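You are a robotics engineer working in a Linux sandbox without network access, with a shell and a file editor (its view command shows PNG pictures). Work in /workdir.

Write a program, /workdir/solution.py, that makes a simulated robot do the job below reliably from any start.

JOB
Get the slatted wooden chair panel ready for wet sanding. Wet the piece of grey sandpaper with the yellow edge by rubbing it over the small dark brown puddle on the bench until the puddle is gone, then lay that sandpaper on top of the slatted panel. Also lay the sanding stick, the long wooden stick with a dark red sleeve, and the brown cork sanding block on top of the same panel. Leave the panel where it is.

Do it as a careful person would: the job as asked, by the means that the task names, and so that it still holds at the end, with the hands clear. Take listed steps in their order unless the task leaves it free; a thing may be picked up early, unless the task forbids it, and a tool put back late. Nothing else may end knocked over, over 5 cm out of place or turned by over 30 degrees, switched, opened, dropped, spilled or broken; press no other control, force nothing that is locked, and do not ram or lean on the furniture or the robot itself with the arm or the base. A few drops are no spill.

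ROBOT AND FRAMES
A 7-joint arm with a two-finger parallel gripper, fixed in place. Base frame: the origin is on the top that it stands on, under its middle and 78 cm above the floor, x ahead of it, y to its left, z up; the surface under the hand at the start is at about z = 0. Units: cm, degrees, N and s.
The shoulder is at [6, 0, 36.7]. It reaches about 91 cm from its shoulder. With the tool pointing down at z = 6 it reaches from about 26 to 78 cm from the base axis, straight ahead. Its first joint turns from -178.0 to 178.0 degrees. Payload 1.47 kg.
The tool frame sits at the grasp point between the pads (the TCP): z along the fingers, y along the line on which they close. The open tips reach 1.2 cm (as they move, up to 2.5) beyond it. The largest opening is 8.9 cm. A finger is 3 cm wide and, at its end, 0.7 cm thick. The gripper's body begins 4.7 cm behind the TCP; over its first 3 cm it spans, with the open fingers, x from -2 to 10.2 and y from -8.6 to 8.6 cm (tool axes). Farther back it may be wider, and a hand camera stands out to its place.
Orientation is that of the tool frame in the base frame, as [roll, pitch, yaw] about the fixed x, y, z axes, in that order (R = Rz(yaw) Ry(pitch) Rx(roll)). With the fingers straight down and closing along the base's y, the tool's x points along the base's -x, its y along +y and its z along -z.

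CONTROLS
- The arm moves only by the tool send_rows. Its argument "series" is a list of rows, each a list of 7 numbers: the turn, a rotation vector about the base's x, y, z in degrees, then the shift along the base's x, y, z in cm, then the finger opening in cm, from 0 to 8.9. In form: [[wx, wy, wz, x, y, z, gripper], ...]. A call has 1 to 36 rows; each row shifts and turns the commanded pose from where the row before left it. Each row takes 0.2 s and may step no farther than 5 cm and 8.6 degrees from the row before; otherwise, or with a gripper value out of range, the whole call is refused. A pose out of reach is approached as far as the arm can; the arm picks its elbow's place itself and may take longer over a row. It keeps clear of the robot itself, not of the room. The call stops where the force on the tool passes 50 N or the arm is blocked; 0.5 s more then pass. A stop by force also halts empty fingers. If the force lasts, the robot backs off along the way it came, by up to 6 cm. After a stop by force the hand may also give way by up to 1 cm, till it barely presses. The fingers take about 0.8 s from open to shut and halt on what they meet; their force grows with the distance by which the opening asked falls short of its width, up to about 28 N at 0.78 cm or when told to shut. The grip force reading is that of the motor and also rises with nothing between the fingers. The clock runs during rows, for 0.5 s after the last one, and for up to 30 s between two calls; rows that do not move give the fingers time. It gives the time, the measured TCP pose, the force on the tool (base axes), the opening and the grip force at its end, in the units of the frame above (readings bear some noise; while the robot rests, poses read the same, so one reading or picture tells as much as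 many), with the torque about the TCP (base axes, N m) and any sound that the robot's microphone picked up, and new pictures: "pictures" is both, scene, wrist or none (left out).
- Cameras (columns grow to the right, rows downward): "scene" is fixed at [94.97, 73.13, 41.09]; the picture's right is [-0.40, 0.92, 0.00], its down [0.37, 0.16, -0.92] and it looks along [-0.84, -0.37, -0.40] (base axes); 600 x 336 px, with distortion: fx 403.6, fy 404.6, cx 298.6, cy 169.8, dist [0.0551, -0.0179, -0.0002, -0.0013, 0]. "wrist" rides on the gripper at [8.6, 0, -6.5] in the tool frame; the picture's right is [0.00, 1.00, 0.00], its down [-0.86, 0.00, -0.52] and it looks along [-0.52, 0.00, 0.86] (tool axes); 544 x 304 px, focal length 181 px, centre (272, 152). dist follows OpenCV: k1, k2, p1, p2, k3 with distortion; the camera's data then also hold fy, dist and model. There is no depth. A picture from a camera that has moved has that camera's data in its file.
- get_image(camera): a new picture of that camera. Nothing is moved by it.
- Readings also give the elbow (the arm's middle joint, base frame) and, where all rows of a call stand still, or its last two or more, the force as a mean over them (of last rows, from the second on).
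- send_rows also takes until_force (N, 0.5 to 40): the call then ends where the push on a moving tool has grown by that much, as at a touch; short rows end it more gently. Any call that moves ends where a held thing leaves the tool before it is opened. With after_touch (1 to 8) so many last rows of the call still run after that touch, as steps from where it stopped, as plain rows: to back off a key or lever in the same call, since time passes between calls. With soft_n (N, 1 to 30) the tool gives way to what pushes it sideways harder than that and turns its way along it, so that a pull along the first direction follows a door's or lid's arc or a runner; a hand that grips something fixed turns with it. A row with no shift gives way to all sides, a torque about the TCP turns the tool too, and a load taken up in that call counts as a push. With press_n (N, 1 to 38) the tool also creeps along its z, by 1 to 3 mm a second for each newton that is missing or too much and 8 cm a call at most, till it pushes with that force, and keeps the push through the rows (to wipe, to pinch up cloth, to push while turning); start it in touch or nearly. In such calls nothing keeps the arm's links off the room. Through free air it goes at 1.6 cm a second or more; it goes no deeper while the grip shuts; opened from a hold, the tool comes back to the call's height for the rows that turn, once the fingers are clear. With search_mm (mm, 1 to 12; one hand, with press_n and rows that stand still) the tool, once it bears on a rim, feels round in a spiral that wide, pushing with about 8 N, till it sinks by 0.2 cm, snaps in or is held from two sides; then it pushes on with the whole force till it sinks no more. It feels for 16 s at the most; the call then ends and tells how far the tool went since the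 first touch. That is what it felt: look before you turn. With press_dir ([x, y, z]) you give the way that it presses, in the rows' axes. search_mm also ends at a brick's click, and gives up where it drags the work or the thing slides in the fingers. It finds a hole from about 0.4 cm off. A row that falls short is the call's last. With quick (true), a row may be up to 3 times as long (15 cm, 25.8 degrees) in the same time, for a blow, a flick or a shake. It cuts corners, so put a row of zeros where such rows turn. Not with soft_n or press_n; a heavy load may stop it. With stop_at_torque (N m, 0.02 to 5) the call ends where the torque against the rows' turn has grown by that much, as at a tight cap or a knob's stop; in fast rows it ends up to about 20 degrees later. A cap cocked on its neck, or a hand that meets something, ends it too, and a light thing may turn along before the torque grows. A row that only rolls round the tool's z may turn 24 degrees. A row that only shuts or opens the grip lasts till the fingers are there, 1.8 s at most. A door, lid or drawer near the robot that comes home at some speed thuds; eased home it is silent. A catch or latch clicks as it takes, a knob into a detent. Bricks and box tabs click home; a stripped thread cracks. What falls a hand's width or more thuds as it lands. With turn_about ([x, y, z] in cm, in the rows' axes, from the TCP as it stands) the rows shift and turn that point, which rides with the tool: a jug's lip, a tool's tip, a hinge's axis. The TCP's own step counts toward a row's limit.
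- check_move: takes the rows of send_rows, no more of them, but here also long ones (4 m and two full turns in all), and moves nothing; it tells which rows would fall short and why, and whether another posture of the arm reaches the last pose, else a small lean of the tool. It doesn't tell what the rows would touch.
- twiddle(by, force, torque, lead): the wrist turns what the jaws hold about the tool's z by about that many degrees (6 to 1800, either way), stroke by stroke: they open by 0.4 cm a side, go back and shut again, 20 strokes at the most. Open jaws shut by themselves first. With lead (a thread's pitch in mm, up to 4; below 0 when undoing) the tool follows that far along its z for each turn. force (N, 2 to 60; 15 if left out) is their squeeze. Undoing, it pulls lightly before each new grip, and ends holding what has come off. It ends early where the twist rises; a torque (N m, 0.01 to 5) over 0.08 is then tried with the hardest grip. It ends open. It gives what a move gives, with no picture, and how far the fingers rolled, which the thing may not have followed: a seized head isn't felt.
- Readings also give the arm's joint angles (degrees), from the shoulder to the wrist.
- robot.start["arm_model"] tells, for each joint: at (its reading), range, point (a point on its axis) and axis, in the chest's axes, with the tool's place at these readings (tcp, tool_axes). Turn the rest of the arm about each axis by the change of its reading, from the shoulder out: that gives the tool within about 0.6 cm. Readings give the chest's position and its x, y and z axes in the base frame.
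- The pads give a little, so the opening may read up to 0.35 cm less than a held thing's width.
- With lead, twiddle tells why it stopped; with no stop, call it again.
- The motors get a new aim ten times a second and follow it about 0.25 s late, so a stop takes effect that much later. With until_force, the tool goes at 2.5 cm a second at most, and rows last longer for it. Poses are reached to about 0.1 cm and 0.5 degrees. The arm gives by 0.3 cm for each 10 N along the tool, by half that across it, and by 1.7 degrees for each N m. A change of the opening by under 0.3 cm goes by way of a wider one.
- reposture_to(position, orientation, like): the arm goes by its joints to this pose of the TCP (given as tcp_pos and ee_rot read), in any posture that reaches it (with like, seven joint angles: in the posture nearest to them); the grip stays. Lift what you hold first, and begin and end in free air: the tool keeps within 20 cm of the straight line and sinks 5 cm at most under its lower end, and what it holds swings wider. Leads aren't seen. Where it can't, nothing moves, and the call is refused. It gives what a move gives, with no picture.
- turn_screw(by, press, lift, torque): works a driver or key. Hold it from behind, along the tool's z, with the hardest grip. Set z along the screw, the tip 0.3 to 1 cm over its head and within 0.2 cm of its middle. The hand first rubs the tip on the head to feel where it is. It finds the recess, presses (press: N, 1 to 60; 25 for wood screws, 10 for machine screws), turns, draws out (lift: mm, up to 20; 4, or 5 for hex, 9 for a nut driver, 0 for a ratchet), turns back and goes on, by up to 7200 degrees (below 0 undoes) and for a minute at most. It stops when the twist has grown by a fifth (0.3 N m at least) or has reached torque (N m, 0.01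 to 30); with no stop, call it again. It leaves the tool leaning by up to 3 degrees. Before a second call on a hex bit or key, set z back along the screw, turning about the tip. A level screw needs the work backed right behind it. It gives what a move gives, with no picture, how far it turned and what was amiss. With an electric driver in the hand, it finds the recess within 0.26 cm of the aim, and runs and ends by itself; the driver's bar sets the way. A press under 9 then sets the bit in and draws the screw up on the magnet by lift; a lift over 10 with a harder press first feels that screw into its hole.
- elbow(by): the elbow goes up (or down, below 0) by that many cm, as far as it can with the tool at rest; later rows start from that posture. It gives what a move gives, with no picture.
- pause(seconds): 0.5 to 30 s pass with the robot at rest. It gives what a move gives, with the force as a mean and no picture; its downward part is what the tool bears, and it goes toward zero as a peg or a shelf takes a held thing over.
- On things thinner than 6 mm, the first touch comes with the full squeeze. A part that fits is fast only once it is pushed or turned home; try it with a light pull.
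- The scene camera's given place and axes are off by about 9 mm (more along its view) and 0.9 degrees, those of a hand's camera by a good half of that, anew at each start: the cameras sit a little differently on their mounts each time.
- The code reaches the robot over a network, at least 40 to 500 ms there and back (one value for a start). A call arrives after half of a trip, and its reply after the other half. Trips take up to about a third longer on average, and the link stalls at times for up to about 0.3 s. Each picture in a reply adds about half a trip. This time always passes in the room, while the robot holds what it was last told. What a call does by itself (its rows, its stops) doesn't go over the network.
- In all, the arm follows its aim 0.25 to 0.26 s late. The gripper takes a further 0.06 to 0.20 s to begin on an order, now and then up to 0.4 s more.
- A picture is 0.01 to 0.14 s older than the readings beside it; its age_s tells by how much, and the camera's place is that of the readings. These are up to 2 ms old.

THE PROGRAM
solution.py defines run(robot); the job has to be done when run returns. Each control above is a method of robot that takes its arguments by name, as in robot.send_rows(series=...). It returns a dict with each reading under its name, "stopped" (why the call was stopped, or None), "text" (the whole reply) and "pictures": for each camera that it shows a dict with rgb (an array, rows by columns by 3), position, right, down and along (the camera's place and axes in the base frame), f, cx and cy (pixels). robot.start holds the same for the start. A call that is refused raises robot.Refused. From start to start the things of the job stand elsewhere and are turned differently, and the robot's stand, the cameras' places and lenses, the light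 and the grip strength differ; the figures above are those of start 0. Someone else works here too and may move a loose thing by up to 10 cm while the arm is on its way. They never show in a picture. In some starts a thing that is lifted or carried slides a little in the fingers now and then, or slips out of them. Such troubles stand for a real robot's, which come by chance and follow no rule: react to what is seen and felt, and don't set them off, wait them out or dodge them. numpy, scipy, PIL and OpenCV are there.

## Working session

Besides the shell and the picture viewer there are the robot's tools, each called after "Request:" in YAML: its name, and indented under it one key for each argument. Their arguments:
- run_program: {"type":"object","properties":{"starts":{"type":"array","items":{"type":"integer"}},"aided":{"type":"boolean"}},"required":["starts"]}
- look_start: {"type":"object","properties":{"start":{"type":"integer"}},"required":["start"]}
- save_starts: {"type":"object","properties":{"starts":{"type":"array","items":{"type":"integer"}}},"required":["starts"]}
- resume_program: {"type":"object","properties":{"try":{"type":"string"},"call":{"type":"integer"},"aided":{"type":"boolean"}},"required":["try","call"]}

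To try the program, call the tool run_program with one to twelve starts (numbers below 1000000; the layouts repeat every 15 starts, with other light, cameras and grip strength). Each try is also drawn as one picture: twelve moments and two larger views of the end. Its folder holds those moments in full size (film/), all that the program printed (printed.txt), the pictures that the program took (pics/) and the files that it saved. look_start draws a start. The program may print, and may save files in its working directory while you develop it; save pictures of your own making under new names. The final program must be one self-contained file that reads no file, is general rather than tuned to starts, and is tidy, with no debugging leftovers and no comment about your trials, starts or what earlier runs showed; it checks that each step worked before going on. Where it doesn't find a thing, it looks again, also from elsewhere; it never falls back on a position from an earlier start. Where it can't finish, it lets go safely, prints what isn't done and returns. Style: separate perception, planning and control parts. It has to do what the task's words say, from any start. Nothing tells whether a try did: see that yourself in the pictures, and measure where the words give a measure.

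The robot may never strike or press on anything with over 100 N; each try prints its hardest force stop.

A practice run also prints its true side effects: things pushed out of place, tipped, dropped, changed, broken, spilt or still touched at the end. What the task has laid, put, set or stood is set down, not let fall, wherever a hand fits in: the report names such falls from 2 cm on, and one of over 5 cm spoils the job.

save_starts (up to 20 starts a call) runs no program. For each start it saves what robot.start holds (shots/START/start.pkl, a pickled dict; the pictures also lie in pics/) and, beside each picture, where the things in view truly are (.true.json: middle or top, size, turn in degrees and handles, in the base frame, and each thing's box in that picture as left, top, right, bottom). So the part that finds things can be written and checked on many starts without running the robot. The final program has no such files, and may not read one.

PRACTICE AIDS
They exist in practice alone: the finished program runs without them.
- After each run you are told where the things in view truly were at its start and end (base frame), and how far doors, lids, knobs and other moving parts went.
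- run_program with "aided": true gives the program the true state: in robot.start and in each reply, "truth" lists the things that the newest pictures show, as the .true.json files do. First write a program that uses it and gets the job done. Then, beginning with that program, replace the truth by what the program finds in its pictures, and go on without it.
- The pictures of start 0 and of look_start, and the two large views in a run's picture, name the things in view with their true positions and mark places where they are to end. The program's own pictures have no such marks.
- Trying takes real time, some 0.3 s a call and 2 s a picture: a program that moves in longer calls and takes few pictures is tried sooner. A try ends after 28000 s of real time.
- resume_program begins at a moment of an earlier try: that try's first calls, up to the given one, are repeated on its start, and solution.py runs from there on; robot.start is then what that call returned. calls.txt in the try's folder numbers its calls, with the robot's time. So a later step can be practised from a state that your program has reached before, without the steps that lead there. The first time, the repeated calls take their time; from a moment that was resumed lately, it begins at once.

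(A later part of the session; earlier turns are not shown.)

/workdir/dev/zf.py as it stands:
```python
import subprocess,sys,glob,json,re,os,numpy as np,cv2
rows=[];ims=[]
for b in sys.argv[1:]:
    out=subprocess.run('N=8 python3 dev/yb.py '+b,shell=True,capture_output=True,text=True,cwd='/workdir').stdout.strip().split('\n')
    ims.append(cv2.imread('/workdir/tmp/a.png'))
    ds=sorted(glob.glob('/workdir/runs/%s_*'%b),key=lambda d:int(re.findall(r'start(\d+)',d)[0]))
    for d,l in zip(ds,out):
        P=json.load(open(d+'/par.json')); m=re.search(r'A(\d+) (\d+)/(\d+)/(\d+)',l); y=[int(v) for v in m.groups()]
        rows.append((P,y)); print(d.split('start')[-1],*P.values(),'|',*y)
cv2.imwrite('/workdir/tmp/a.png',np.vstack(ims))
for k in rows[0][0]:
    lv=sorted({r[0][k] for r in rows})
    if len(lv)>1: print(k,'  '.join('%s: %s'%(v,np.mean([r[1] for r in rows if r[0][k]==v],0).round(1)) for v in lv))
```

Request:
run_program:
  starts: [1080,1095,1110,1125,1140,1155,1170,1185,1200,1215,1230,1245]
  aided: true

```text
start 1080: the program ran to its end; ended at 60 s after 22 calls; force stops 0; side effects: sandpaper is still touched; picture: runs/035_start1080/film.png
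truly, at the start (base frame, cm): grey sandpaper middle [49.0, 63.6, 0.2], its own corners [[51.4, 70.0, 0.4], [44.2, 67.3, 0.2], [46.9, 57.9, 1.1], [54.2, 59.6, 0.0]], 100% lying open; slatted chair panel middle [10.0, 45.8, 1.4], turned 92.0 degrees; sanding stick middle [35.3, 51.8, 1.4], turned -82.0 degrees; sanding block middle [39.9, 16.6, 1.5], turned -8.0 degrees
truly, at the end (base frame, cm): grey sandpaper middle [39.9, 38.3, 22.3], its own corners [[43.2, 43.7, 24.3], [37.5, 40.8, 20.0], [36.3, 33.6, 21.7], [43.2, 35.6, 20.0]], 61% lying open; slatted chair panel middle [10.0, 45.8, 1.4], turned 92.0 degrees; sanding stick middle [35.3, 51.8, 1.4], turned -82.0 degrees; sanding block middle [39.9, 16.6, 1.5], turned -8.0 degrees; crumpled sandpaper scrap middle [66.6, 40.9, 0.4], its own corners [[67.4, 42.3, 0.1], [65.0, 41.5, 0.0], [65.7, 39.3, 0.0], [68.0, 40.5, 0.1]], 100% lying open; crumpled paper scrap middle [69.4, 45.5, 0.6], its own corners [[69.1, 48.9, 0.3], [65.9, 46.7, 0.4], [69.8, 42.0, 0.0], [73.3, 44.9, 0.1]], 100% lying open

start 1095: the program ran to its end; ended at 82 s after 25 calls; force stops 0; side effects: sandpaper is still touched; picture: runs/035_start1095/film.png
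truly, at the start (base frame, cm): grey sandpaper middle [49.0, 63.6, 0.2], its own corners [[51.4, 70.0, 0.4], [44.2, 67.3, 0.2], [46.9, 57.9, 1.1], [54.2, 59.6, 0.0]], 100% lying open; slatted chair panel middle [10.0, 45.8, 1.4], turned 92.0 degrees; sanding stick middle [35.3, 51.8, 1.4], turned -82.0 degrees; sanding block middle [39.9, 16.6, 1.5], turned -8.0 degrees; crumpled sandpaper scrap middle [66.6, 40.9, 0.4], its own corners [[67.4, 42.3, 0.1], [65.0, 41.5, 0.0], [65.7, 39.3, 0.0], [68.0, 40.5, 0.1]], 100% lying open
truly, at the end (base frame, cm): grey sandpaper middle [39.9, 38.4, 22.1], its own corners [[43.2, 43.8, 23.7], [37.5, 40.8, 19.7], [36.3, 33.6, 21.5], [43.1, 35.9, 19.6]], 60% lying open; slatted chair panel middle [10.0, 45.8, 1.4], turned 92.0 degrees; sanding stick middle [35.3, 51.8, 1.4], turned -82.0 degrees; sanding block middle [39.9, 16.6, 1.5], turned -8.0 degrees; crumpled sandpaper scrap middle [66.6, 40.9, 0.4], its own corners [[67.4, 42.3, 0.1], [65.0, 41.5, 0.0], [65.7, 39.3, 0.0], [68.0, 40.5, 0.1]], 100% lying open; crumpled paper scrap middle [69.4, 45.5, 0.6], its own corners [[69.1, 48.9, 0.3], [65.9, 46.7, 0.4], [69.8, 42.0, 0.0], [73.3, 44.9, 0.1]], 100% lying open

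start 1110: the program ran to its end; ended at 72 s after 24 calls; force stops 0; side effects: sandpaper is still touched; picture: runs/035_start1110/film.png
truly, at the start (base frame, cm): grey sandpaper middle [49.0, 63.6, 0.2], its own corners [[51.4, 70.0, 0.4], [44.2, 67.3, 0.2], [46.9, 57.9, 1.1], [54.2, 59.6, 0.0]], 100% lying open; slatted chair panel middle [10.0, 45.8, 1.4], turned 92.0 degrees; sanding stick middle [35.3, 51.8, 1.4], turned -82.0 degrees; sanding block middle [39.9, 16.6, 1.5], turned -8.0 degrees
truly, at the end (base frame, cm): grey sandpaper middle [39.7, 38.4, 22.4], its own corners [[42.2, 44.2, 24.3], [37.2, 40.5, 20.0], [36.2, 33.7, 22.0], [42.9, 35.7, 19.8]], 59% lying open; slatted chair panel middle [10.0, 45.8, 1.4], turned 92.0 degrees; sanding stick middle [35.3, 51.8, 1.4], turned -82.0 degrees; sanding block middle [39.9, 16.6, 1.5], turned -8.0 degrees; crumpled sandpaper scrap middle [66.6, 40.9, 0.4], its own corners [[67.4, 42.3, 0.1], [65.0, 41.5, 0.0], [65.7, 39.3, 0.0], [68.0, 40.5, 0.1]], 100% lying open; crumpled paper scrap middle [69.4, 45.5, 0.6], its own corners [[69.1, 48.9, 0.3], [65.9, 46.7, 0.4], [69.8, 42.0, 0.0], [73.3, 44.9, 0.1]], 100% lying open

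start 1125: the program ran to its end; ended at 70 s after 24 calls; force stops 0; side effects: sandpaper is still touched; picture: runs/035_start1125/film.png
truly, at the start (base frame, cm): grey sandpaper middle [49.0, 63.6, 0.2], its own corners [[51.4, 70.0, 0.4], [44.2, 67.3, 0.2], [46.9, 57.9, 1.1], [54.2, 59.6, 0.0]], 100% lying open; slatted chair panel middle [10.0, 45.8, 1.4], turned 92.0 degrees; sanding stick middle [35.3, 51.8, 1.4], turned -82.0 degrees; sanding block middle [39.9, 16.6, 1.5], turned -8.0 degrees
truly, at the end (base frame, cm): grey sandpaper middle [39.6, 38.4, 22.3], its own corners [[43.2, 43.7, 23.9], [37.0, 40.9, 20.3], [36.1, 33.7, 21.7], [42.9, 35.9, 19.8]], 60% lying open; slatted chair panel middle [10.0, 45.8, 1.4], turned 92.0 degrees; sanding stick middle [35.3, 51.8, 1.4], turned -82.0 degrees; sanding block middle [39.9, 16.6, 1.5], turned -8.0 degrees; crumpled sandpaper scrap middle [66.6, 40.9, 0.4], its own corners [[67.4, 42.3, 0.1], [65.0, 41.5, 0.0], [65.7, 39.3, 0.0], [68.0, 40.5, 0.1]], 100% lying open; crumpled paper scrap middle [69.4, 45.5, 0.6], its own corners [[69.1, 48.9, 0.3], [65.9, 46.7, 0.4], [69.8, 42.0, 0.0], [73.3, 44.9, 0.1]], 100% lying open

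start 1140: the program ran to its end; ended at 79 s after 25 calls; force stops 0; side effects: sandpaper is still touched; picture: runs/035_start1140/film.png
truly, at the start (base frame, cm): grey sandpaper middle [49.0, 63.6, 0.2], its own corners [[51.4, 70.0, 0.4], [44.2, 67.3, 0.2], [46.9, 57.9, 1.1], [54.2, 59.6, 0.0]], 100% lying open; slatted chair panel middle [10.0, 45.8, 1.4], turned 92.0 degrees; sanding stick middle [35.3, 51.8, 1.4], turned -82.0 degrees; sanding block middle [39.9, 16.6, 1.5], turned -8.0 degrees
truly, at the end (base frame, cm): grey sandpaper middle [39.3, 38.1, 22.2], its own corners [[42.5, 43.5, 24.1], [36.7, 40.5, 20.1], [35.8, 33.3, 21.6], [42.4, 36.0, 19.0]], 61% lying open; slatted chair panel middle [10.0, 45.8, 1.4], turned 92.0 degrees; sanding stick middle [35.3, 51.8, 1.4], turned -82.0 degrees; sanding block middle [39.9, 16.6, 1.5], turned -8.0 degrees; crumpled sandpaper scrap middle [66.6, 40.9, 0.4], its own corners [[67.4, 42.3, 0.1], [65.0, 41.5, 0.0], [65.7, 39.3, 0.0], [68.0, 40.5, 0.1]], 100% lying open; crumpled paper scrap middle [69.4, 45.5, 0.6], its own corners [[69.1, 48.9, 0.3], [65.9, 46.7, 0.4], [69.8, 42.0, 0.0], [73.3, 44.9, 0.1]], 100% lying open

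start 1155: the program ran to its end; ended at 66 s after 23 calls; force stops 0; side effects: sandpaper is still touched; picture: runs/035_start1155/film.png
truly, at the start (base frame, cm): grey sandpaper middle [49.0, 63.6, 0.2], its own corners [[51.4, 70.0, 0.4], [44.2, 67.3, 0.2], [46.9, 57.9, 1.1], [54.2, 59.6, 0.0]], 100% lying open; slatted chair panel middle [10.0, 45.8, 1.4], turned 92.0 degrees; sanding stick middle [35.3, 51.8, 1.4], turned -82.0 degrees; sanding block middle [39.9, 16.6, 1.5], turned -8.0 degrees; crumpled sandpaper scrap middle [66.6, 40.9, 0.4], its own corners [[67.4, 42.3, 0.1], [65.0, 41.5, 0.0], [65.7, 39.3, 0.0], [68.0, 40.5, 0.1]], 100% lying open; crumpled paper scrap middle [69.4, 45.5, 0.6], its own corners [[69.1, 48.9, 0.3], [65.9, 46.7, 0.4], [69.8, 42.0, 0.0], [73.3, 44.9, 0.1]], 100% lying open
truly, at the end (base frame, cm): grey sandpaper middle [39.6, 38.4, 22.3], its own corners [[42.2, 44.1, 24.3], [36.7, 40.6, 20.2], [36.0, 33.7, 21.8], [42.9, 35.6, 20.0]], 62% lying open; slatted chair panel middle [10.0, 45.8, 1.4], turned 92.0 degrees; sanding stick middle [35.3, 51.8, 1.4], turned -82.0 degrees; sanding block middle [39.9, 16.6, 1.5], turned -8.0 degrees; crumpled sandpaper scrap middle [66.6, 40.9, 0.4], its own corners [[67.4, 42.3, 0.1], [65.0, 41.5, 0.0], [65.7, 39.3, 0.0], [68.0, 40.5, 0.1]], 100% lying open; crumpled paper scrap middle [69.4, 45.5, 0.6], its own corners [[69.1, 48.9, 0.3], [65.9, 46.7, 0.4], [69.8, 42.0, 0.0], [73.3, 44.9, 0.1]], 100% lying open

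start 1170: the program ran to its end; ended at 83 s after 25 calls; force stops 0; side effects: sandpaper is still touched; picture: runs/035_start1170/film.png
truly, at the start (base frame, cm): grey sandpaper middle [49.0, 63.6, 0.2], its own corners [[51.4, 70.0, 0.4], [44.2, 67.3, 0.2], [46.9, 57.9, 1.1], [54.2, 59.6, 0.0]], 100% lying open; slatted chair panel middle [10.0, 45.8, 1.4], turned 92.0 degrees; sanding stick middle [35.3, 51.8, 1.4], turned -82.0 degrees; sanding block middle [39.9, 16.6, 1.5], turned -8.0 degrees; crumpled sandpaper scrap middle [66.6, 40.9, 0.4], its own corners [[67.4, 42.3, 0.1], [65.0, 41.5, 0.0], [65.7, 39.3, 0.0], [68.0, 40.5, 0.1]], 100% lying open
truly, at the end (base frame, cm): grey sandpaper middle [39.6, 38.4, 22.5], its own corners [[42.9, 43.7, 24.5], [37.4, 40.9, 20.0], [36.0, 33.7, 21.8], [42.9, 35.9, 20.0]], 59% lying open; slatted chair panel middle [10.0, 45.8, 1.4], turned 92.0 degrees; sanding stick middle [35.3, 51.8, 1.4], turned -82.0 degrees; sanding block middle [39.9, 16.6, 1.5], turned -8.0 degrees; crumpled sandpaper scrap middle [66.6, 40.9, 0.4], its own corners [[67.4, 42.3, 0.1], [65.0, 41.5, 0.0], [65.7, 39.3, 0.0], [68.0, 40.5, 0.1]], 100% lying open; crumpled paper scrap middle [69.4, 45.5, 0.6], its own corners [[69.1, 48.9, 0.3], [65.9, 46.7, 0.4], [69.8, 42.0, 0.0], [73.3, 44.9, 0.1]], 100% lying open

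start 1185: the program ran to its end; ended at 72 s after 24 calls; force stops 0; side effects: sandpaper is still touched; picture: runs/035_start1185/film.png
truly, at the start (base frame, cm): grey sandpaper middle [49.0, 63.6, 0.2], its own corners [[51.4, 70.0, 0.4], [44.2, 67.3, 0.2], [46.9, 57.9, 1.1], [54.2, 59.6, 0.0]], 100% lying open; slatted chair panel middle [10.0, 45.8, 1.4], turned 92.0 degrees; sanding stick middle [35.3, 51.8, 1.4], turned -82.0 degrees; sanding block middle [39.9, 16.6, 1.5], turned -8.0 degrees; crumpled sandpaper scrap middle [66.6, 40.9, 0.4], its own corners [[67.4, 42.3, 0.1], [65.0, 41.5, 0.0], [65.7, 39.3, 0.0], [68.0, 40.5, 0.1]], 100% lying open; crumpled paper scrap middle [69.4, 45.5, 0.6], its own corners [[69.1, 48.9, 0.3], [65.9, 46.7, 0.4], [69.8, 42.0, 0.0], [73.3, 44.9, 0.1]], 100% lying open
truly, at the end (base frame, cm): grey sandpaper middle [39.6, 38.1, 22.5], its own corners [[42.7, 43.7, 24.6], [37.4, 40.5, 20.0], [36.0, 33.4, 22.0], [42.8, 35.5, 20.1]], 57% lying open; slatted chair panel middle [10.0, 45.8, 1.4], turned 92.0 degrees; sanding stick middle [35.3, 51.8, 1.4], turned -82.0 degrees; sanding block middle [39.9, 16.6, 1.5], turned -8.0 degrees; crumpled sandpaper scrap middle [66.6, 40.9, 0.4], its own corners [[67.4, 42.3, 0.1], [65.0, 41.5, 0.0], [65.7, 39.3, 0.0], [68.0, 40.5, 0.1]], 100% lying open; crumpled paper scrap middle [69.4, 45.5, 0.6], its own corners [[69.1, 48.9, 0.3], [65.9, 46.7, 0.4], [69.8, 42.0, 0.0], [73.3, 44.9, 0.1]], 100% lying open

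start 1200: the program ran to its end; ended at 96 s after 26 calls; force stops 0; side effects: sandpaper is still touched; picture: runs/035_start1200/film.png
truly, at the start (base frame, cm): grey sandpaper middle [49.0, 63.6, 0.2], its own corners [[51.4, 70.0, 0.4], [44.2, 67.4, 0.2], [46.9, 57.9, 1.1], [54.2, 59.6, 0.0]], 100% lying open; slatted chair panel middle [10.0, 45.8, 1.4], turned 92.0 degrees; sanding stick middle [35.3, 51.8, 1.4], turned -82.0 degrees; sanding block middle [39.9, 16.6, 1.5], turned -8.0 degrees; crumpled sandpaper scrap middle [66.5, 41.0, 0.4], its own corners [[67.4, 42.4, 0.1], [65.0, 41.5, 0.0], [65.7, 39.4, 0.0], [68.0, 40.5, 0.1]], 100% lying open; crumpled paper scrap middle [69.3, 45.6, 0.6], its own corners [[69.1, 48.9, 0.3], [65.8, 46.8, 0.4], [69.8, 42.0, 0.0], [73.3, 45.0, 0.1]], 100% lying open
truly, at the end (base frame, cm): grey sandpaper middle [39.3, 38.1, 22.6], its own corners [[41.9, 43.8, 24.5], [36.3, 40.3, 20.6], [35.6, 33.5, 22.6], [42.3, 35.7, 20.2]], 60% lying open; slatted chair panel middle [10.0, 45.8, 1.4], turned 92.0 degrees; sanding stick middle [35.3, 51.8, 1.4], turned -82.0 degrees; sanding block middle [39.9, 16.6, 1.5], turned -8.0 degrees; crumpled sandpaper scrap middle [66.5, 41.0, 0.4], its own corners [[67.4, 42.4, 0.1], [65.0, 41.5, 0.0], [65.7, 39.4, 0.0], [68.0, 40.5, 0.1]], 100% lying open; crumpled paper scrap middle [69.3, 45.6, 0.6], its own corners [[69.1, 48.9, 0.3], [65.8, 46.8, 0.4], [69.8, 42.0, 0.0], [73.3, 45.0, 0.1]], 100% lying open

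start 1215: the program ran to its end; ended at 66 s after 24 calls; force stops 0; side effects: sandpaper is still touched; picture: runs/035_start1215/film.png
truly, at the start (base frame, cm): grey sandpaper middle [49.0, 63.6, 0.2], its own corners [[51.4, 70.0, 0.4], [44.2, 67.3, 0.2], [46.9, 57.9, 1.1], [54.2, 59.6, 0.0]], 100% lying open; slatted chair panel middle [10.0, 45.8, 1.4], turned 92.0 degrees; sanding stick middle [35.3, 51.8, 1.4], turned -82.0 degrees; sanding block middle [39.9, 16.6, 1.5], turned -8.0 degrees; glossy amber crest board middle [-33.8, 59.6, 4.1], turned 109.0 degrees
truly, at the end (base frame, cm): grey sandpaper middle [39.7, 38.4, 22.5], its own corners [[43.0, 43.8, 24.5], [37.3, 41.0, 20.2], [36.1, 33.8, 21.8], [43.1, 35.8, 20.0]], 61% lying open; slatted chair panel middle [10.0, 45.8, 1.4], turned 92.0 degrees; sanding stick middle [35.3, 51.8, 1.4], turned -82.0 degrees; sanding block middle [39.9, 16.6, 1.5], turned -8.0 degrees; crumpled sandpaper scrap middle [66.6, 40.9, 0.4], its own corners [[67.4, 42.3, 0.1], [65.0, 41.5, 0.0], [65.7, 39.3, 0.0], [68.0, 40.5, 0.1]], 100% lying open; crumpled paper scrap middle [69.4, 45.5, 0.6], its own corners [[69.1, 48.9, 0.3], [65.9, 46.7, 0.4], [69.8, 42.0, 0.0], [73.3, 44.9, 0.1]], 100% lying open

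start 1230: the program ran to its end; ended at 73 s after 24 calls; force stops 0; side effects: sandpaper is still touched; picture: runs/035_start1230/film.png
truly, at the start (base frame, cm): grey sandpaper middle [49.0, 63.6, 0.2], its own corners [[51.4, 70.0, 0.4], [44.2, 67.3, 0.2], [46.9, 57.9, 1.1], [54.2, 59.6, 0.0]], 100% lying open; slatted chair panel middle [10.0, 45.8, 1.4], turned 92.0 degrees; sanding stick middle [35.3, 51.8, 1.4], turned -82.0 degrees; sanding block middle [39.9, 16.6, 1.5], turned -8.0 degrees
truly, at the end (base frame, cm): grey sandpaper middle [39.4, 38.4, 22.1], its own corners [[42.9, 43.7, 23.9], [36.9, 40.9, 20.0], [35.7, 33.8, 21.6], [42.5, 36.0, 19.2]], 59% lying open; slatted chair panel middle [10.0, 45.8, 1.4], turned 92.0 degrees; sanding stick middle [35.3, 51.8, 1.4], turned -82.0 degrees; sanding block middle [39.9, 16.6, 1.5], turned -8.0 degrees; crumpled sandpaper scrap middle [66.6, 40.9, 0.4], its own corners [[67.4, 42.3, 0.1], [65.0, 41.5, 0.0], [65.7, 39.3, 0.0], [68.0, 40.5, 0.1]], 100% lying open; crumpled paper scrap middle [69.4, 45.5, 0.6], its own corners [[69.1, 48.9, 0.3], [65.9, 46.7, 0.4], [69.8, 42.0, 0.0], [73.3, 44.9, 0.1]], 100% lying open

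start 1245: the program ran to its end; ended at 78 s after 25 calls; force stops 0; side effects: sandpaper is still touched; picture: runs/035_start1245/film.png
truly, at the start (base frame, cm): grey sandpaper middle [49.0, 63.6, 0.2], its own corners [[51.4, 70.0, 0.4], [44.2, 67.3, 0.2], [46.9, 57.9, 1.1], [54.2, 59.6, 0.0]], 100% lying open; slatted chair panel middle [10.0, 45.8, 1.4], turned 92.0 degrees; sanding stick middle [35.3, 51.8, 1.4], turned -82.0 degrees; sanding block middle [39.9, 16.6, 1.5], turned -8.0 degrees
truly, at the end (base frame, cm): grey sandpaper middle [39.6, 37.7, 22.6], its own corners [[42.2, 43.5, 24.6], [37.1, 39.9, 20.1], [36.0, 33.1, 22.0], [42.9, 35.1, 20.2]], 60% lying open; slatted chair panel middle [10.0, 45.8, 1.4], turned 92.0 degrees; sanding stick middle [35.3, 51.8, 1.4], turned -82.0 degrees; sanding block middle [39.9, 16.6, 1.5], turned -8.0 degrees; crumpled sandpaper scrap middle [66.6, 40.9, 0.4], its own corners [[67.4, 42.3, 0.1], [65.0, 41.5, 0.0], [65.7, 39.3, 0.0], [68.0, 40.5, 0.1]], 100% lying open; crumpled paper scrap middle [69.4, 45.5, 0.6], its own corners [[69.1, 48.9, 0.3], [65.9, 46.7, 0.4], [69.8, 42.0, 0.0], [73.3, 44.9, 0.1]], 100% lying open
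```

Request:
run_program:
  starts: [1260,1275,1290,1305,1320,1335,1350,1365,1380,1395,1410,1425]
  aided: true

```text
start 1260: the program ran to its end; ended at 83 s after 26 calls; force stops 0; side effects: sandpaper is still touched; picture: runs/036_start1260/film.png
truly, at the start (base frame, cm): grey sandpaper middle [49.0, 63.6, 0.2], its own corners [[51.4, 70.0, 0.4], [44.2, 67.3, 0.2], [46.9, 57.9, 1.1], [54.2, 59.6, 0.0]], 100% lying open; slatted chair panel middle [10.0, 45.8, 1.4], turned 92.0 degrees; sanding stick middle [35.3, 51.8, 1.4], turned -82.0 degrees; sanding block middle [39.9, 16.6, 1.5], turned -8.0 degrees; crumpled sandpaper scrap middle [66.6, 40.9, 0.4], its own corners [[67.4, 42.3, 0.1], [65.0, 41.5, 0.0], [65.7, 39.3, 0.0], [68.0, 40.5, 0.1]], 100% lying open; crumpled paper scrap middle [69.4, 45.5, 0.6], its own corners [[69.1, 48.9, 0.3], [65.9, 46.7, 0.4], [69.8, 42.0, 0.0], [73.3, 44.9, 0.1]], 100% lying open
truly, at the end (base frame, cm): grey sandpaper middle [39.5, 38.1, 22.3], its own corners [[42.3, 43.8, 24.3], [36.8, 40.4, 20.2], [35.8, 33.5, 21.8], [42.9, 35.3, 20.2]], 63% lying open; slatted chair panel middle [10.0, 45.8, 1.4], turned 92.0 degrees; sanding stick middle [35.3, 51.8, 1.4], turned -82.0 degrees; sanding block middle [39.9, 16.6, 1.5], turned -8.0 degrees; crumpled sandpaper scrap middle [66.6, 40.9, 0.4], its own corners [[67.4, 42.3, 0.1], [65.0, 41.5, 0.0], [65.7, 39.3, 0.0], [68.0, 40.5, 0.1]], 100% lying open; crumpled paper scrap middle [69.4, 45.5, 0.6], its own corners [[69.1, 48.9, 0.3], [65.9, 46.7, 0.4], [69.8, 42.0, 0.0], [73.3, 44.9, 0.1]], 100% lying open

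start 1275: the program ran to its end; ended at 67 s after 23 calls; force stops 0; side effects: sandpaper is still touched; picture: runs/036_start1275/film.png
truly, at the start (base frame, cm): grey sandpaper middle [49.0, 63.6, 0.2], its own corners [[51.4, 70.0, 0.4], [44.2, 67.3, 0.2], [46.9, 57.9, 1.1], [54.2, 59.6, 0.0]], 100% lying open; slatted chair panel middle [10.0, 45.8, 1.4], turned 92.0 degrees; sanding stick middle [35.3, 51.8, 1.4], turned -82.0 degrees; sanding block middle [39.9, 16.6, 1.5], turned -8.0 degrees
truly, at the end (base frame, cm): grey sandpaper middle [39.6, 38.7, 22.3], its own corners [[42.3, 44.5, 24.2], [37.1, 40.7, 20.0], [36.0, 34.0, 22.0], [42.6, 36.1, 19.6]], 57% lying open; slatted chair panel middle [10.0, 45.8, 1.4], turned 92.0 degrees; sanding stick middle [35.3, 51.8, 1.4], turned -82.0 degrees; sanding block middle [39.9, 16.6, 1.5], turned -8.0 degrees; crumpled sandpaper scrap middle [66.6, 40.9, 0.4], its own corners [[67.4, 42.3, 0.1], [65.0, 41.5, 0.0], [65.7, 39.3, 0.0], [68.0, 40.5, 0.1]], 100% lying open; crumpled paper scrap middle [69.4, 45.5, 0.6], its own corners [[69.1, 48.9, 0.3], [65.9, 46.7, 0.4], [69.8, 42.0, 0.0], [73.3, 44.9, 0.1]], 100% lying open

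start 1290: the program ran to its end; ended at 80 s after 25 calls; force stops 0; side effects: sandpaper is still touched; picture: runs/036_start1290/film.png
truly, at the start (base frame, cm): grey sandpaper middle [49.0, 63.6, 0.2], its own corners [[51.4, 70.0, 0.4], [44.2, 67.3, 0.2], [46.9, 57.9, 1.1], [54.2, 59.6, 0.0]], 100% lying open; slatted chair panel middle [10.0, 45.8, 1.4], turned 92.0 degrees; sanding stick middle [35.3, 51.8, 1.4], turned -82.0 degrees; sanding block middle [39.9, 16.6, 1.5], turned -8.0 degrees
truly, at the end (base frame, cm): grey sandpaper middle [39.8, 38.0, 22.4], its own corners [[43.1, 43.5, 24.0], [37.5, 40.3, 19.9], [36.3, 33.3, 21.9], [42.9, 35.6, 19.8]], 58% lying open; slatted chair panel middle [10.0, 45.8, 1.4], turned 92.0 degrees; sanding stick middle [35.3, 51.8, 1.4], turned -82.0 degrees; sanding block middle [39.9, 16.6, 1.5], turned -8.0 degrees; crumpled sandpaper scrap middle [66.6, 40.9, 0.4], its own corners [[67.4, 42.3, 0.1], [65.0, 41.5, 0.0], [65.7, 39.3, 0.0], [68.0, 40.5, 0.1]], 100% lying open; crumpled paper scrap middle [69.4, 45.5, 0.6], its own corners [[69.1, 48.9, 0.3], [65.9, 46.7, 0.4], [69.8, 42.0, 0.0], [73.3, 44.9, 0.1]], 100% lying open

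start 1305: the program ran to its end; ended at 75 s after 25 calls; force stops 0; side effects: sandpaper is still touched; picture: runs/036_start1305/film.png
truly, at the start (base frame, cm): grey sandpaper middle [49.0, 63.6, 0.2], its own corners [[51.4, 70.0, 0.4], [44.2, 67.3, 0.2], [46.9, 57.9, 1.1], [54.2, 59.6, 0.0]], 100% lying open; slatted chair panel middle [10.0, 45.8, 1.4], turned 92.0 degrees; sanding stick middle [35.3, 51.8, 1.4], turned -82.0 degrees; sanding block middle [39.9, 16.6, 1.5], turned -8.0 degrees
truly, at the end (base frame, cm): grey sandpaper middle [39.8, 38.0, 22.2], its own corners [[42.9, 43.5, 24.1], [37.1, 40.5, 20.2], [36.0, 33.4, 21.7], [43.0, 35.2, 19.8]], 63% lying open; slatted chair panel middle [10.0, 45.8, 1.4], turned 92.0 degrees; sanding stick middle [35.3, 51.8, 1.4], turned -82.0 degrees; sanding block middle [39.9, 16.6, 1.5], turned -8.0 degrees; crumpled sandpaper scrap middle [66.6, 40.9, 0.4], its own corners [[67.4, 42.3, 0.1], [65.0, 41.5, 0.0], [65.7, 39.3, 0.0], [68.0, 40.5, 0.1]], 100% lying open; crumpled paper scrap middle [69.4, 45.5, 0.6], its own corners [[69.1, 48.9, 0.3], [65.9, 46.7, 0.4], [69.8, 42.0, 0.0], [73.3, 44.9, 0.1]], 100% lying open

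start 1320: the program ran to its end; ended at 76 s after 24 calls; force stops 0; side effects: sandpaper is still touched; picture: runs/036_start1320/film.png
truly, at the start (base frame, cm): grey sandpaper middle [49.0, 63.6, 0.2], its own corners [[51.4, 70.0, 0.4], [44.2, 67.3, 0.2], [46.9, 57.9, 1.1], [54.2, 59.6, 0.0]], 100% lying open; slatted chair panel middle [10.0, 45.8, 1.4], turned 92.0 degrees; sanding stick middle [35.3, 51.8, 1.4], turned -82.0 degrees; sanding block middle [39.9, 16.6, 1.5], turned -8.0 degrees
truly, at the end (base frame, cm): grey sandpaper middle [39.6, 38.5, 22.0], its own corners [[42.9, 43.9, 23.9], [36.9, 40.9, 20.1], [36.0, 33.8, 21.5], [42.5, 36.3, 18.8]], 58% lying open; slatted chair panel middle [10.0, 45.8, 1.4], turned 92.0 degrees; sanding stick middle [35.3, 51.8, 1.4], turned -82.0 degrees; sanding block middle [39.9, 16.6, 1.5], turned -8.0 degrees; crumpled sandpaper scrap middle [66.6, 40.9, 0.4], its own corners [[67.4, 42.3, 0.1], [65.0, 41.5, 0.0], [65.7, 39.3, 0.0], [68.0, 40.5, 0.1]], 100% lying open; crumpled paper scrap middle [69.4, 45.5, 0.6], its own corners [[69.1, 48.9, 0.3], [65.9, 46.7, 0.4], [69.8, 42.0, 0.0], [73.3, 44.9, 0.1]], 100% lying open

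start 1335: the program ran to its end; ended at 82 s after 26 calls; force stops 0; side effects: sandpaper is still touched; picture: runs/036_start1335/film.png
truly, at the start (base frame, cm): grey sandpaper middle [49.0, 63.6, 0.2], its own corners [[51.4, 70.0, 0.4], [44.2, 67.3, 0.2], [46.9, 57.9, 1.1], [54.2, 59.6, 0.0]], 100% lying open; slatted chair panel middle [10.0, 45.8, 1.4], turned 92.0 degrees; sanding stick middle [35.3, 51.8, 1.4], turned -82.0 degrees; sanding block middle [39.9, 16.6, 1.5], turned -8.0 degrees
truly, at the end (base frame, cm): grey sandpaper middle [39.5, 38.1, 22.4], its own corners [[42.7, 43.5, 24.4], [37.0, 40.7, 20.2], [35.9, 33.5, 21.6], [42.9, 35.4, 20.3]], 60% lying open; slatted chair panel middle [10.0, 45.8, 1.4], turned 92.0 degrees; sanding stick middle [35.3, 51.8, 1.4], turned -82.0 degrees; sanding block middle [39.9, 16.6, 1.5], turned -8.0 degrees; crumpled sandpaper scrap middle [66.6, 40.9, 0.4], its own corners [[67.4, 42.3, 0.1], [65.0, 41.5, 0.0], [65.7, 39.3, 0.0], [68.0, 40.5, 0.1]], 100% lying open; crumpled paper scrap middle [69.4, 45.5, 0.6], its own corners [[69.1, 48.9, 0.3], [65.9, 46.7, 0.4], [69.8, 42.0, 0.0], [73.3, 44.9, 0.1]], 100% lying open

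start 1350: the program ran to its end; ended at 64 s after 23 calls; force stops 0; side effects: sandpaper is still touched; picture: runs/036_start1350/film.png
truly, at the start (base frame, cm): grey sandpaper middle [49.0, 63.6, 0.2], its own corners [[51.4, 70.0, 0.4], [44.2, 67.3, 0.2], [46.9, 57.9, 1.1], [54.2, 59.6, 0.0]], 100% lying open; slatted chair panel middle [10.0, 45.8, 1.4], turned 92.0 degrees; sanding stick middle [35.3, 51.8, 1.4], turned -82.0 degrees; sanding block middle [39.9, 16.6, 1.5], turned -8.0 degrees; crumpled sandpaper scrap middle [66.6, 40.9, 0.4], its own corners [[67.4, 42.3, 0.1], [65.0, 41.5, 0.0], [65.7, 39.3, 0.0], [68.0, 40.5, 0.1]], 100% lying open
truly, at the end (base frame, cm): grey sandpaper middle [39.5, 38.7, 22.4], its own corners [[42.7, 44.1, 24.5], [37.5, 41.1, 19.9], [35.7, 34.1, 21.8], [42.6, 36.1, 19.8]], 56% lying open; slatted chair panel middle [10.0, 45.8, 1.4], turned 92.0 degrees; sanding stick middle [35.3, 51.8, 1.4], turned -82.0 degrees; sanding block middle [39.9, 16.6, 1.5], turned -8.0 degrees; crumpled sandpaper scrap middle [66.6, 40.9, 0.4], its own corners [[67.4, 42.3, 0.1], [65.0, 41.5, 0.0], [65.7, 39.3, 0.0], [68.0, 40.5, 0.1]], 100% lying open; crumpled paper scrap middle [69.4, 45.5, 0.6], its own corners [[69.1, 48.9, 0.3], [65.9, 46.7, 0.4], [69.8, 42.0, 0.0], [73.3, 44.9, 0.1]], 100% lying open

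start 1365: the program ran to its end; ended at 68 s after 25 calls; force stops 0; side effects: sandpaper is still touched; picture: runs/036_start1365/film.png
truly, at the start (base frame, cm): grey sandpaper middle [49.0, 63.6, 0.2], its own corners [[51.4, 70.0, 0.4], [44.2, 67.3, 0.2], [46.9, 57.9, 1.1], [54.2, 59.6, 0.0]], 100% lying open; slatted chair panel middle [10.0, 45.8, 1.4], turned 92.0 degrees; sanding stick middle [35.3, 51.8, 1.4], turned -82.0 degrees; sanding block middle [39.9, 16.6, 1.5], turned -8.0 degrees
truly, at the end (base frame, cm): grey sandpaper middle [39.7, 38.7, 22.5], its own corners [[42.9, 44.1, 24.4], [37.0, 41.1, 20.4], [36.1, 34.1, 22.0], [43.0, 35.9, 20.1]], 60% lying open; slatted chair panel middle [10.0, 45.8, 1.4], turned 92.0 degrees; sanding stick middle [35.3, 51.8, 1.4], turned -82.0 degrees; sanding block middle [39.9, 16.6, 1.5], turned -8.0 degrees; crumpled sandpaper scrap middle [66.6, 40.9, 0.4], its own corners [[67.4, 42.3, 0.1], [65.0, 41.5, 0.0], [65.7, 39.3, 0.0], [68.0, 40.5, 0.1]], 100% lying open; crumpled paper scrap middle [69.4, 45.5, 0.6], its own corners [[69.1, 48.9, 0.3], [65.9, 46.7, 0.4], [69.8, 42.0, 0.0], [73.3, 44.9, 0.1]], 100% lying open

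start 1380: the program ran to its end; ended at 59 s after 22 calls; force stops 0; side effects: sandpaper is still touched; picture: runs/036_start1380/film.png
truly, at the start (base frame, cm): grey sandpaper middle [49.0, 63.6, 0.2], its own corners [[51.4, 70.0, 0.4], [44.2, 67.3, 0.2], [46.9, 57.9, 1.1], [54.2, 59.6, 0.0]], 100% lying open; slatted chair panel middle [10.0, 45.8, 1.4], turned 92.0 degrees; sanding stick middle [35.3, 51.8, 1.4], turned -82.0 degrees; sanding block middle [39.9, 16.6, 1.5], turned -8.0 degrees
truly, at the end (base frame, cm): grey sandpaper middle [39.6, 38.7, 22.3], its own corners [[42.8, 44.1, 24.3], [37.4, 41.1, 19.8], [35.7, 34.1, 21.6], [42.6, 36.1, 19.5]], 56% lying open; slatted chair panel middle [10.0, 45.8, 1.4], turned 92.0 degrees; sanding stick middle [35.3, 51.8, 1.4], turned -82.0 degrees; sanding block middle [39.9, 16.6, 1.5], turned -8.0 degrees; crumpled sandpaper scrap middle [66.6, 40.9, 0.4], its own corners [[67.4, 42.3, 0.1], [65.0, 41.5, 0.0], [65.7, 39.3, 0.0], [68.0, 40.5, 0.1]], 100% lying open; crumpled paper scrap middle [69.4, 45.5, 0.6], its own corners [[69.1, 48.9, 0.3], [65.9, 46.7, 0.4], [69.8, 42.0, 0.0], [73.3, 44.9, 0.1]], 100% lying open

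start 1395: the program ran to its end; ended at 80 s after 24 calls; force stops 0; side effects: sandpaper is still touched; picture: runs/036_start1395/film.png
truly, at the start (base frame, cm): grey sandpaper middle [49.0, 63.6, 0.2], its own corners [[51.4, 70.0, 0.4], [44.2, 67.3, 0.2], [46.9, 57.9, 1.1], [54.2, 59.6, 0.0]], 100% lying open; slatted chair panel middle [10.0, 45.8, 1.4], turned 92.0 degrees; sanding stick middle [35.3, 51.8, 1.4], turned -82.0 degrees; sanding block middle [39.9, 16.6, 1.5], turned -8.0 degrees; crumpled sandpaper scrap middle [66.6, 40.9, 0.4], its own corners [[67.4, 42.3, 0.1], [65.0, 41.5, 0.0], [65.7, 39.3, 0.0], [68.0, 40.5, 0.1]], 100% lying open
truly, at the end (base frame, cm): grey sandpaper middle [39.5, 38.2, 22.5], its own corners [[42.7, 43.7, 24.4], [36.9, 40.8, 20.4], [35.7, 33.7, 21.9], [42.6, 35.6, 19.8]], 63% lying open; slatted chair panel middle [10.0, 45.8, 1.4], turned 92.0 degrees; sanding stick middle [35.3, 51.8, 1.4], turned -82.0 degrees; sanding block middle [39.9, 16.6, 1.5], turned -8.0 degrees; crumpled sandpaper scrap middle [66.6, 40.9, 0.4], its own corners [[67.4, 42.3, 0.1], [65.0, 41.5, 0.0], [65.7, 39.3, 0.0], [68.0, 40.5, 0.1]], 100% lying open; crumpled paper scrap middle [69.4, 45.5, 0.6], its own corners [[69.1, 48.9, 0.3], [65.9, 46.7, 0.4], [69.8, 42.0, 0.0], [73.3, 44.9, 0.1]], 100% lying open

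start 1410: the program ran to its end; ended at 72 s after 24 calls; force stops 0; side effects: sandpaper is still touched; picture: runs/036_start1410/film.png
truly, at the start (base frame, cm): grey sandpaper middle [49.0, 63.6, 0.2], its own corners [[51.4, 70.0, 0.4], [44.2, 67.4, 0.2], [46.9, 57.9, 1.1], [54.2, 59.6, 0.0]], 100% lying open; slatted chair panel middle [10.0, 45.8, 1.4], turned 92.0 degrees; sanding stick middle [35.3, 51.8, 1.4], turned -82.0 degrees; sanding block middle [39.9, 16.6, 1.5], turned -8.0 degrees
truly, at the end (base frame, cm): grey sandpaper middle [39.9, 37.8, 22.3], its own corners [[42.8, 43.6, 24.0], [36.7, 40.6, 20.9], [36.1, 33.6, 21.3], [43.6, 33.7, 21.6]], 78% lying open; slatted chair panel middle [10.0, 45.8, 1.4], turned 92.0 degrees; sanding stick middle [35.3, 51.8, 1.4], turned -82.0 degrees; sanding block middle [39.9, 16.6, 1.5], turned -8.0 degrees; crumpled sandpaper scrap middle [66.5, 41.0, 0.4], its own corners [[67.4, 42.4, 0.1], [65.0, 41.5, 0.0], [65.7, 39.4, 0.0], [68.0, 40.5, 0.1]], 100% lying open; crumpled paper scrap middle [69.3, 45.6, 0.6], its own corners [[69.1, 48.9, 0.3], [65.8, 46.8, 0.4], [69.8, 42.0, 0.0], [73.3, 45.0, 0.1]], 100% lying open

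start 1425: the program ran to its end; ended at 70 s after 24 calls; force stops 0; side effects: sandpaper is still touched; picture: runs/036_start1425/film.png
truly, at the start (base frame, cm): grey sandpaper middle [49.0, 63.6, 0.2], its own corners [[51.4, 70.0, 0.4], [44.2, 67.3, 0.2], [46.9, 57.9, 1.1], [54.2, 59.6, 0.0]], 100% lying open; slatted chair panel middle [10.0, 45.8, 1.4], turned 92.0 degrees; sanding stick middle [35.3, 51.8, 1.4], turned -82.0 degrees; sanding block middle [39.9, 16.6, 1.5], turned -8.0 degrees; crumpled sandpaper scrap middle [66.6, 40.9, 0.4], its own corners [[67.4, 42.3, 0.1], [65.0, 41.5, 0.0], [65.7, 39.3, 0.0], [68.0, 40.5, 0.1]], 100% lying open; crumpled paper scrap middle [69.4, 45.5, 0.6], its own corners [[69.1, 48.9, 0.3], [65.9, 46.7, 0.4], [69.8, 42.0, 0.0], [73.3, 44.9, 0.1]], 100% lying open
truly, at the end (base frame, cm): grey sandpaper middle [39.8, 38.4, 22.4], its own corners [[43.3, 43.7, 24.2], [37.5, 40.9, 20.1], [35.9, 34.0, 21.7], [42.8, 35.8, 19.7]], 60% lying open; slatted chair panel middle [10.0, 45.8, 1.4], turned 92.0 degrees; sanding stick middle [35.3, 51.8, 1.4], turned -82.0 degrees; sanding block middle [39.9, 16.6, 1.5], turned -8.0 degrees; crumpled sandpaper scrap middle [66.6, 40.9, 0.4], its own corners [[67.4, 42.3, 0.1], [65.0, 41.5, 0.0], [65.7, 39.3, 0.0], [68.0, 40.5, 0.1]], 100% lying open; crumpled paper scrap middle [69.4, 45.5, 0.6], its own corners [[69.1, 48.9, 0.3], [65.9, 46.7, 0.4], [69.8, 42.0, 0.0], [73.3, 44.9, 0.1]], 100% lying open
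```

```bash
cd /workdir; python3 dev/zf.py 035 036
```

```text
1080 2.5 0.35 0 0.2 0.7 0.8 3 | 12 24 14 8
1095 1.8 0.35 3 0.12 0.7 0.8 5 | 9 13 4 0
1110 2.5 0.1 3 0.2 0.5 0.8 5 | 4 6 2 0
1125 1.8 0.35 0 0.2 0.7 0.5 5 | 7 11 6 2
1140 1.8 0.1 3 0.12 0.7 0.8 3 | 7 11 5 2
1155 1.8 0.1 0 0.2 0.5 0.8 5 | 7 13 7 3
1170 2.5 0.1 0 0.12 0.7 0.5 5 | 6 8 3 0
1185 2.5 0.35 0 0.12 0.5 0.8 3 | 11 18 8 3
1200 2.5 0.35 3 0.12 0.5 0.5 5 | 0 1 0 0
1215 1.8 0.35 3 0.2 0.5 0.5 3 | 3 4 1 0
1230 2.5 0.1 3 0.2 0.7 0.5 3 | 6 10 4 1
1245 1.8 0.1 0 0.12 0.5 0.5 3 | 13 23 12 5
1260 1.8 0.1 3 0.12 0.5 0.5 5 | 5 9 4 0
1275 2.5 0.1 0 0.2 0.5 0.5 3 | 4 8 4 2
1290 1.8 0.35 0 0.12 0.7 0.5 3 | 7 12 6 2
1305 2.5 0.1 3 0.12 0.5 0.8 3 | 7 13 7 4
1320 2.5 0.35 0 0.2 0.5 0.5 5 | 3 5 2 0
1335 2.5 0.35 3 0.12 0.7 0.5 3 | 6 11 6 2
1350 1.8 0.35 3 0.2 0.5 0.8 3 | 8 14 8 3
1365 1.8 0.1 3 0.2 0.7 0.5 5 | 6 10 4 0
1380 1.8 0.1 0 0.2 0.7 0.8 3 | 10 19 11 7
1395 2.5 0.1 0 0.12 0.7 0.8 5 | 6 9 3 0
1410 1.8 0.35 0 0.12 0.5 0.8 5 | 14 24 13 7
1425 2.5 0.35 3 0.2 0.7 0.8 5 | 6 11 6 4
size 1.8: [ 8.  13.6  6.8  2.6]  2.5: [ 5.9 10.3  4.9  2. ]
rz 0.1: [ 6.8 11.6  5.5  2. ]  0.35: [ 7.2 12.3  6.2  2.6]
soak 0: [ 8.3 14.5  7.4  3.2]  3: [5.6 9.4 4.2 1.3]
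step 0.12: [ 7.6 12.7  5.9  2.1]  0.2: [ 6.3 11.2  5.8  2.5]
z 0.5: [ 6.6 11.5  5.7  2.2]  0.7: [ 7.3 12.4  6.   2.3]
rstep 0.5: [5.5 9.3 4.3 1.2]  0.8: [ 8.4 14.6  7.3  3.4]
v0 3: [ 7.8 13.9  7.2  3.2]  5: [ 6.1 10.   4.5  1.3]
```

View /workdir/tmp/a.png

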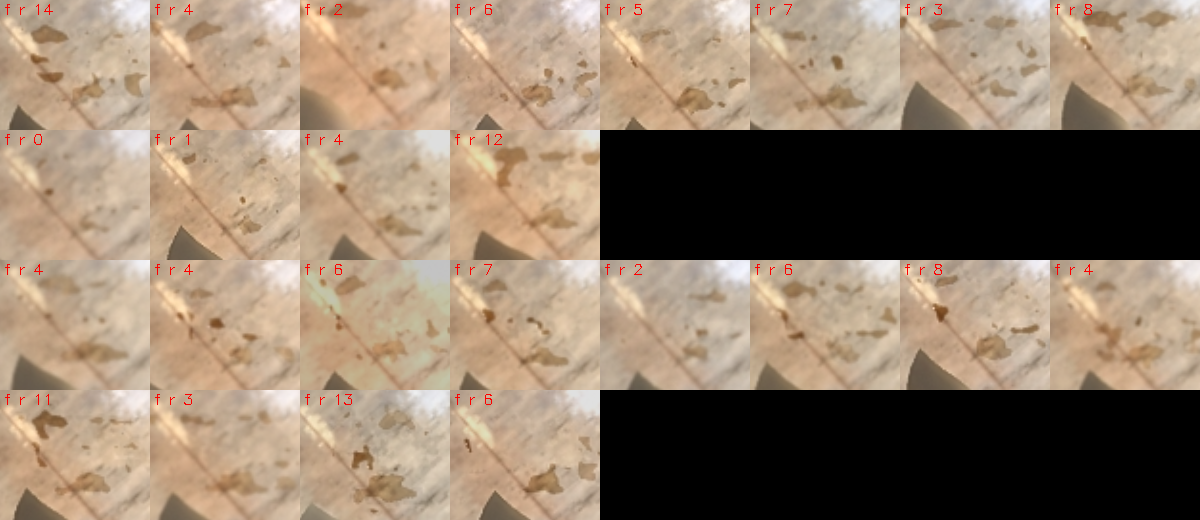

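```bash
cd /workdir; for d in runs/027_*; do echo $d; grep -E "wipe_puddle" $d/log.txt | grep -v draw_sheet | head -6 | sed -E 's/ F\[/ F[/' | cut -c1-130 | awk '{print "   ",$0}' | sed -n '2,5p'; done
```

```text
runs/027_start31
    28 t80.3 bring_sheet/wipe_puddle/lower_sheet/touch_down p[52.49, 52.06, 2.99] F[-0.6, -0.1, 1.0] w0.32 g3.1 in row 4: the force on
    31 t90.5 g/bring_sheet/wipe_puddle/carry p[52.43, 52.0, 2.9] F[0.1, -0.4, 1.9] w0.32 g2.9   
    43 t137.4 g/bring_sheet/wipe_puddle/carry p[59.37, 43.59, 6.87] F[-0.5, -0.9, -0.2] w0.24 g4.7   paper[59.9, 44.3, 4.1] stick[36.2
runs/027_start32
    29 t77.8 bring_sheet/wipe_puddle/lower_sheet/touch_down p[57.04, 51.92, 3.02] F[0.8, 0.0, 0.9] w0.16 g27.9 in row 4: the force on 
    31 t86.7 g/bring_sheet/wipe_puddle/carry p[56.99, 51.85, 2.94] F[0.3, -0.4, 0.6] w0.16 g27.7   
    43 t129.7 g/bring_sheet/wipe_puddle/carry p[63.01, 43.28, 6.99] F[-0.1, -0.9, 0.7] w0.17 g28.1   paper[63.6, 44.3, 4.4] stick[37.9
runs/027_start33
    29 t85.3 bring_sheet/wipe_puddle/lower_sheet/touch_down p[57.14, 51.86, 2.99] F[-0.6, -0.9, 0.6] w0.15 g27.8 in row 4: the force o
    31 t94.5 g/bring_sheet/wipe_puddle/carry p[57.12, 51.76, 2.99] F[0.8, 0.1, 2.2] w0.15 g28.2   
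    43 t143.0 g/bring_sheet/wipe_puddle/carry p[63.0, 43.21, 7.08] F[-0.6, 0.4, -0.4] w0.21 g8.0   paper[63.5, 44.0, 4.4] stick[40.5, 
runs/027_start35
    29 t83.9 bring_sheet/wipe_puddle/lower_sheet/touch_down p[61.69, 51.51, 3.02] F[-0.7, 0.0, 0.5] w0.17 g28.1 in row 4: the force on
    31 t93.1 g/bring_sheet/wipe_puddle/carry p[61.7, 51.54, 2.99] F[0.6, -0.2, 2.0] w0.17 g27.7   
    43 t142.0 g/bring_sheet/wipe_puddle/carry p[67.52, 41.87, 7.1] F[-0.4, 0.4, 0.0] w0.19 g8.9   paper[68.2, 43.1, 4.5] stick[48.5, 5
runs/027_start36
    29 t80.3 bring_sheet/wipe_puddle/lower_sheet/touch_down p[57.02, 51.83, 2.97] F[-0.8, 0.1, 0.8] w0.17 g22.0 in row 4: the force on
    31 t89.3 g/bring_sheet/wipe_puddle/carry p[57.04, 51.67, 2.94] F[0.6, -0.5, 2.0] w0.17 g21.3   
    43 t137.1 g/bring_sheet/wipe_puddle/carry p[62.92, 43.35, 7.02] F[0.2, 0.6, -1.1] w0.19 g6.4   paper[63.1, 44.0, 4.4] stick[41.0, 
runs/027_start37
    28 t77.2 bring_sheet/wipe_puddle/lower_sheet/touch_down p[52.12, 52.03, 3.29] F[-0.3, 0.0, 1.0] w0.17 g27.8 in row 2: the force on
    30 t86.0 g/bring_sheet/wipe_puddle/carry p[52.14, 52.01, 2.98] F[0.6, 0.7, 2.5] w0.17 g28.2   
    42 t131.5 g/bring_sheet/wipe_puddle/carry p[59.16, 43.41, 6.97] F[-0.7, -0.4, -0.8] w0.19 g7.6   paper[59.6, 44.1, 4.2] stick[33.6
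runs/027_start38
    30 t79.7 bring_sheet/wipe_puddle/lower_sheet/touch_down p[56.05, 17.77, 3.11] F[0.1, -0.3, 1.4] w0.15 g28.2 in row 4: the force on
    32 t88.4 g/bring_sheet/wipe_puddle/carry p[56.01, 17.69, 3.02] F[0.8, -0.6, 1.4] w0.15 g27.8   
    44 t134.2 g/bring_sheet/wipe_puddle/carry p[58.06, 7.16, 7.13] F[-0.5, 0.0, -0.2] w0.19 g8.5   paper[58.9, 7.7, 4.7] stick[48.5, 2
runs/027_start39
    29 t90.1 bring_sheet/wipe_puddle/lower_sheet/touch_down p[56.99, 51.76, 3.21] F[-0.5, 0.2, 0.8] w0.15 g27.7 in row 3: the force on
    31 t99.4 g/bring_sheet/wipe_puddle/carry p[57.0, 51.74, 3.06] F[-0.1, -0.6, 2.0] w0.15 g27.8   
    43 t149.4 g/bring_sheet/wipe_puddle/carry p[63.9, 43.33, 7.04] F[-0.5, 0.0, -1.1] w0.19 g8.1   paper[64.5, 44.2, 4.3] stick[41.2, 
runs/027_start40
    29 t87.3 bring_sheet/wipe_puddle/lower_sheet/touch_down p[52.22, 52.27, 2.98] F[-0.1, 0.5, 1.7] w0.15 g24.8 in row 5: the force on
    31 t97.4 g/bring_sheet/wipe_puddle/carry p[52.23, 52.12, 2.93] F[1.0, 0.0, 2.2] w0.15 g24.6   
    43 t147.3 g/bring_sheet/wipe_puddle/carry p[59.27, 43.62, 6.88] F[-0.3, -0.5, 0.1] w0.18 g7.1   paper[59.7, 44.4, 4.2] stick[32.0,
runs/027_start41
    28 t82.5 bring_sheet/wipe_puddle/lower_sheet/touch_down p[52.23, 52.18, 2.94] F[0.0, -0.3, 1.5] w0.53 g2.3 in row 4: the force on 
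    32 t94.1 g/bring_sheet/wipe_puddle/carry p[52.21, 52.13, 2.92] F[0.5, 0.4, 1.2] w0.53 g2.2   
    44 t141.5 g/bring_sheet/wipe_puddle/carry p[59.39, 43.48, 6.85] F[0.6, 0.7, -0.4] w0.22 g4.1   paper[59.8, 44.2, 4.1] stick[34.7, 
runs/027_start42
    29 t74.2 bring_sheet/wipe_puddle/lower_sheet/touch_down p[56.98, 51.91, 3.05] F[-0.3, -0.4, 2.0] w0.16 g28.0 in row 4: the force o
    31 t82.9 g/bring_sheet/wipe_puddle/carry p[57.0, 51.84, 2.98] F[0.5, 0.6, 2.9] w0.16 g28.2   
    43 t124.7 g/bring_sheet/wipe_puddle/carry p[63.09, 43.36, 6.92] F[-0.4, 0.7, 0.2] w0.14 g28.2   paper[63.6, 44.3, 4.2] stick[41.2,
runs/027_start44
    29 t82.1 bring_sheet/wipe_puddle/lower_sheet/touch_down p[56.95, 51.87, 2.98] F[0.2, 0.0, 0.7] w0.14 g28.2 in row 4: the force on 
    31 t91.2 g/bring_sheet/wipe_puddle/carry p[57.0, 51.85, 2.94] F[0.9, 0.1, 2.5] w0.14 g27.8   
    43 t139.8 g/bring_sheet/wipe_puddle/carry p[62.99, 43.47, 7.02] F[-0.3, 0.5, 0.4] w0.2 g8.5   paper[63.5, 44.3, 4.3] stick[44.7, 5
```

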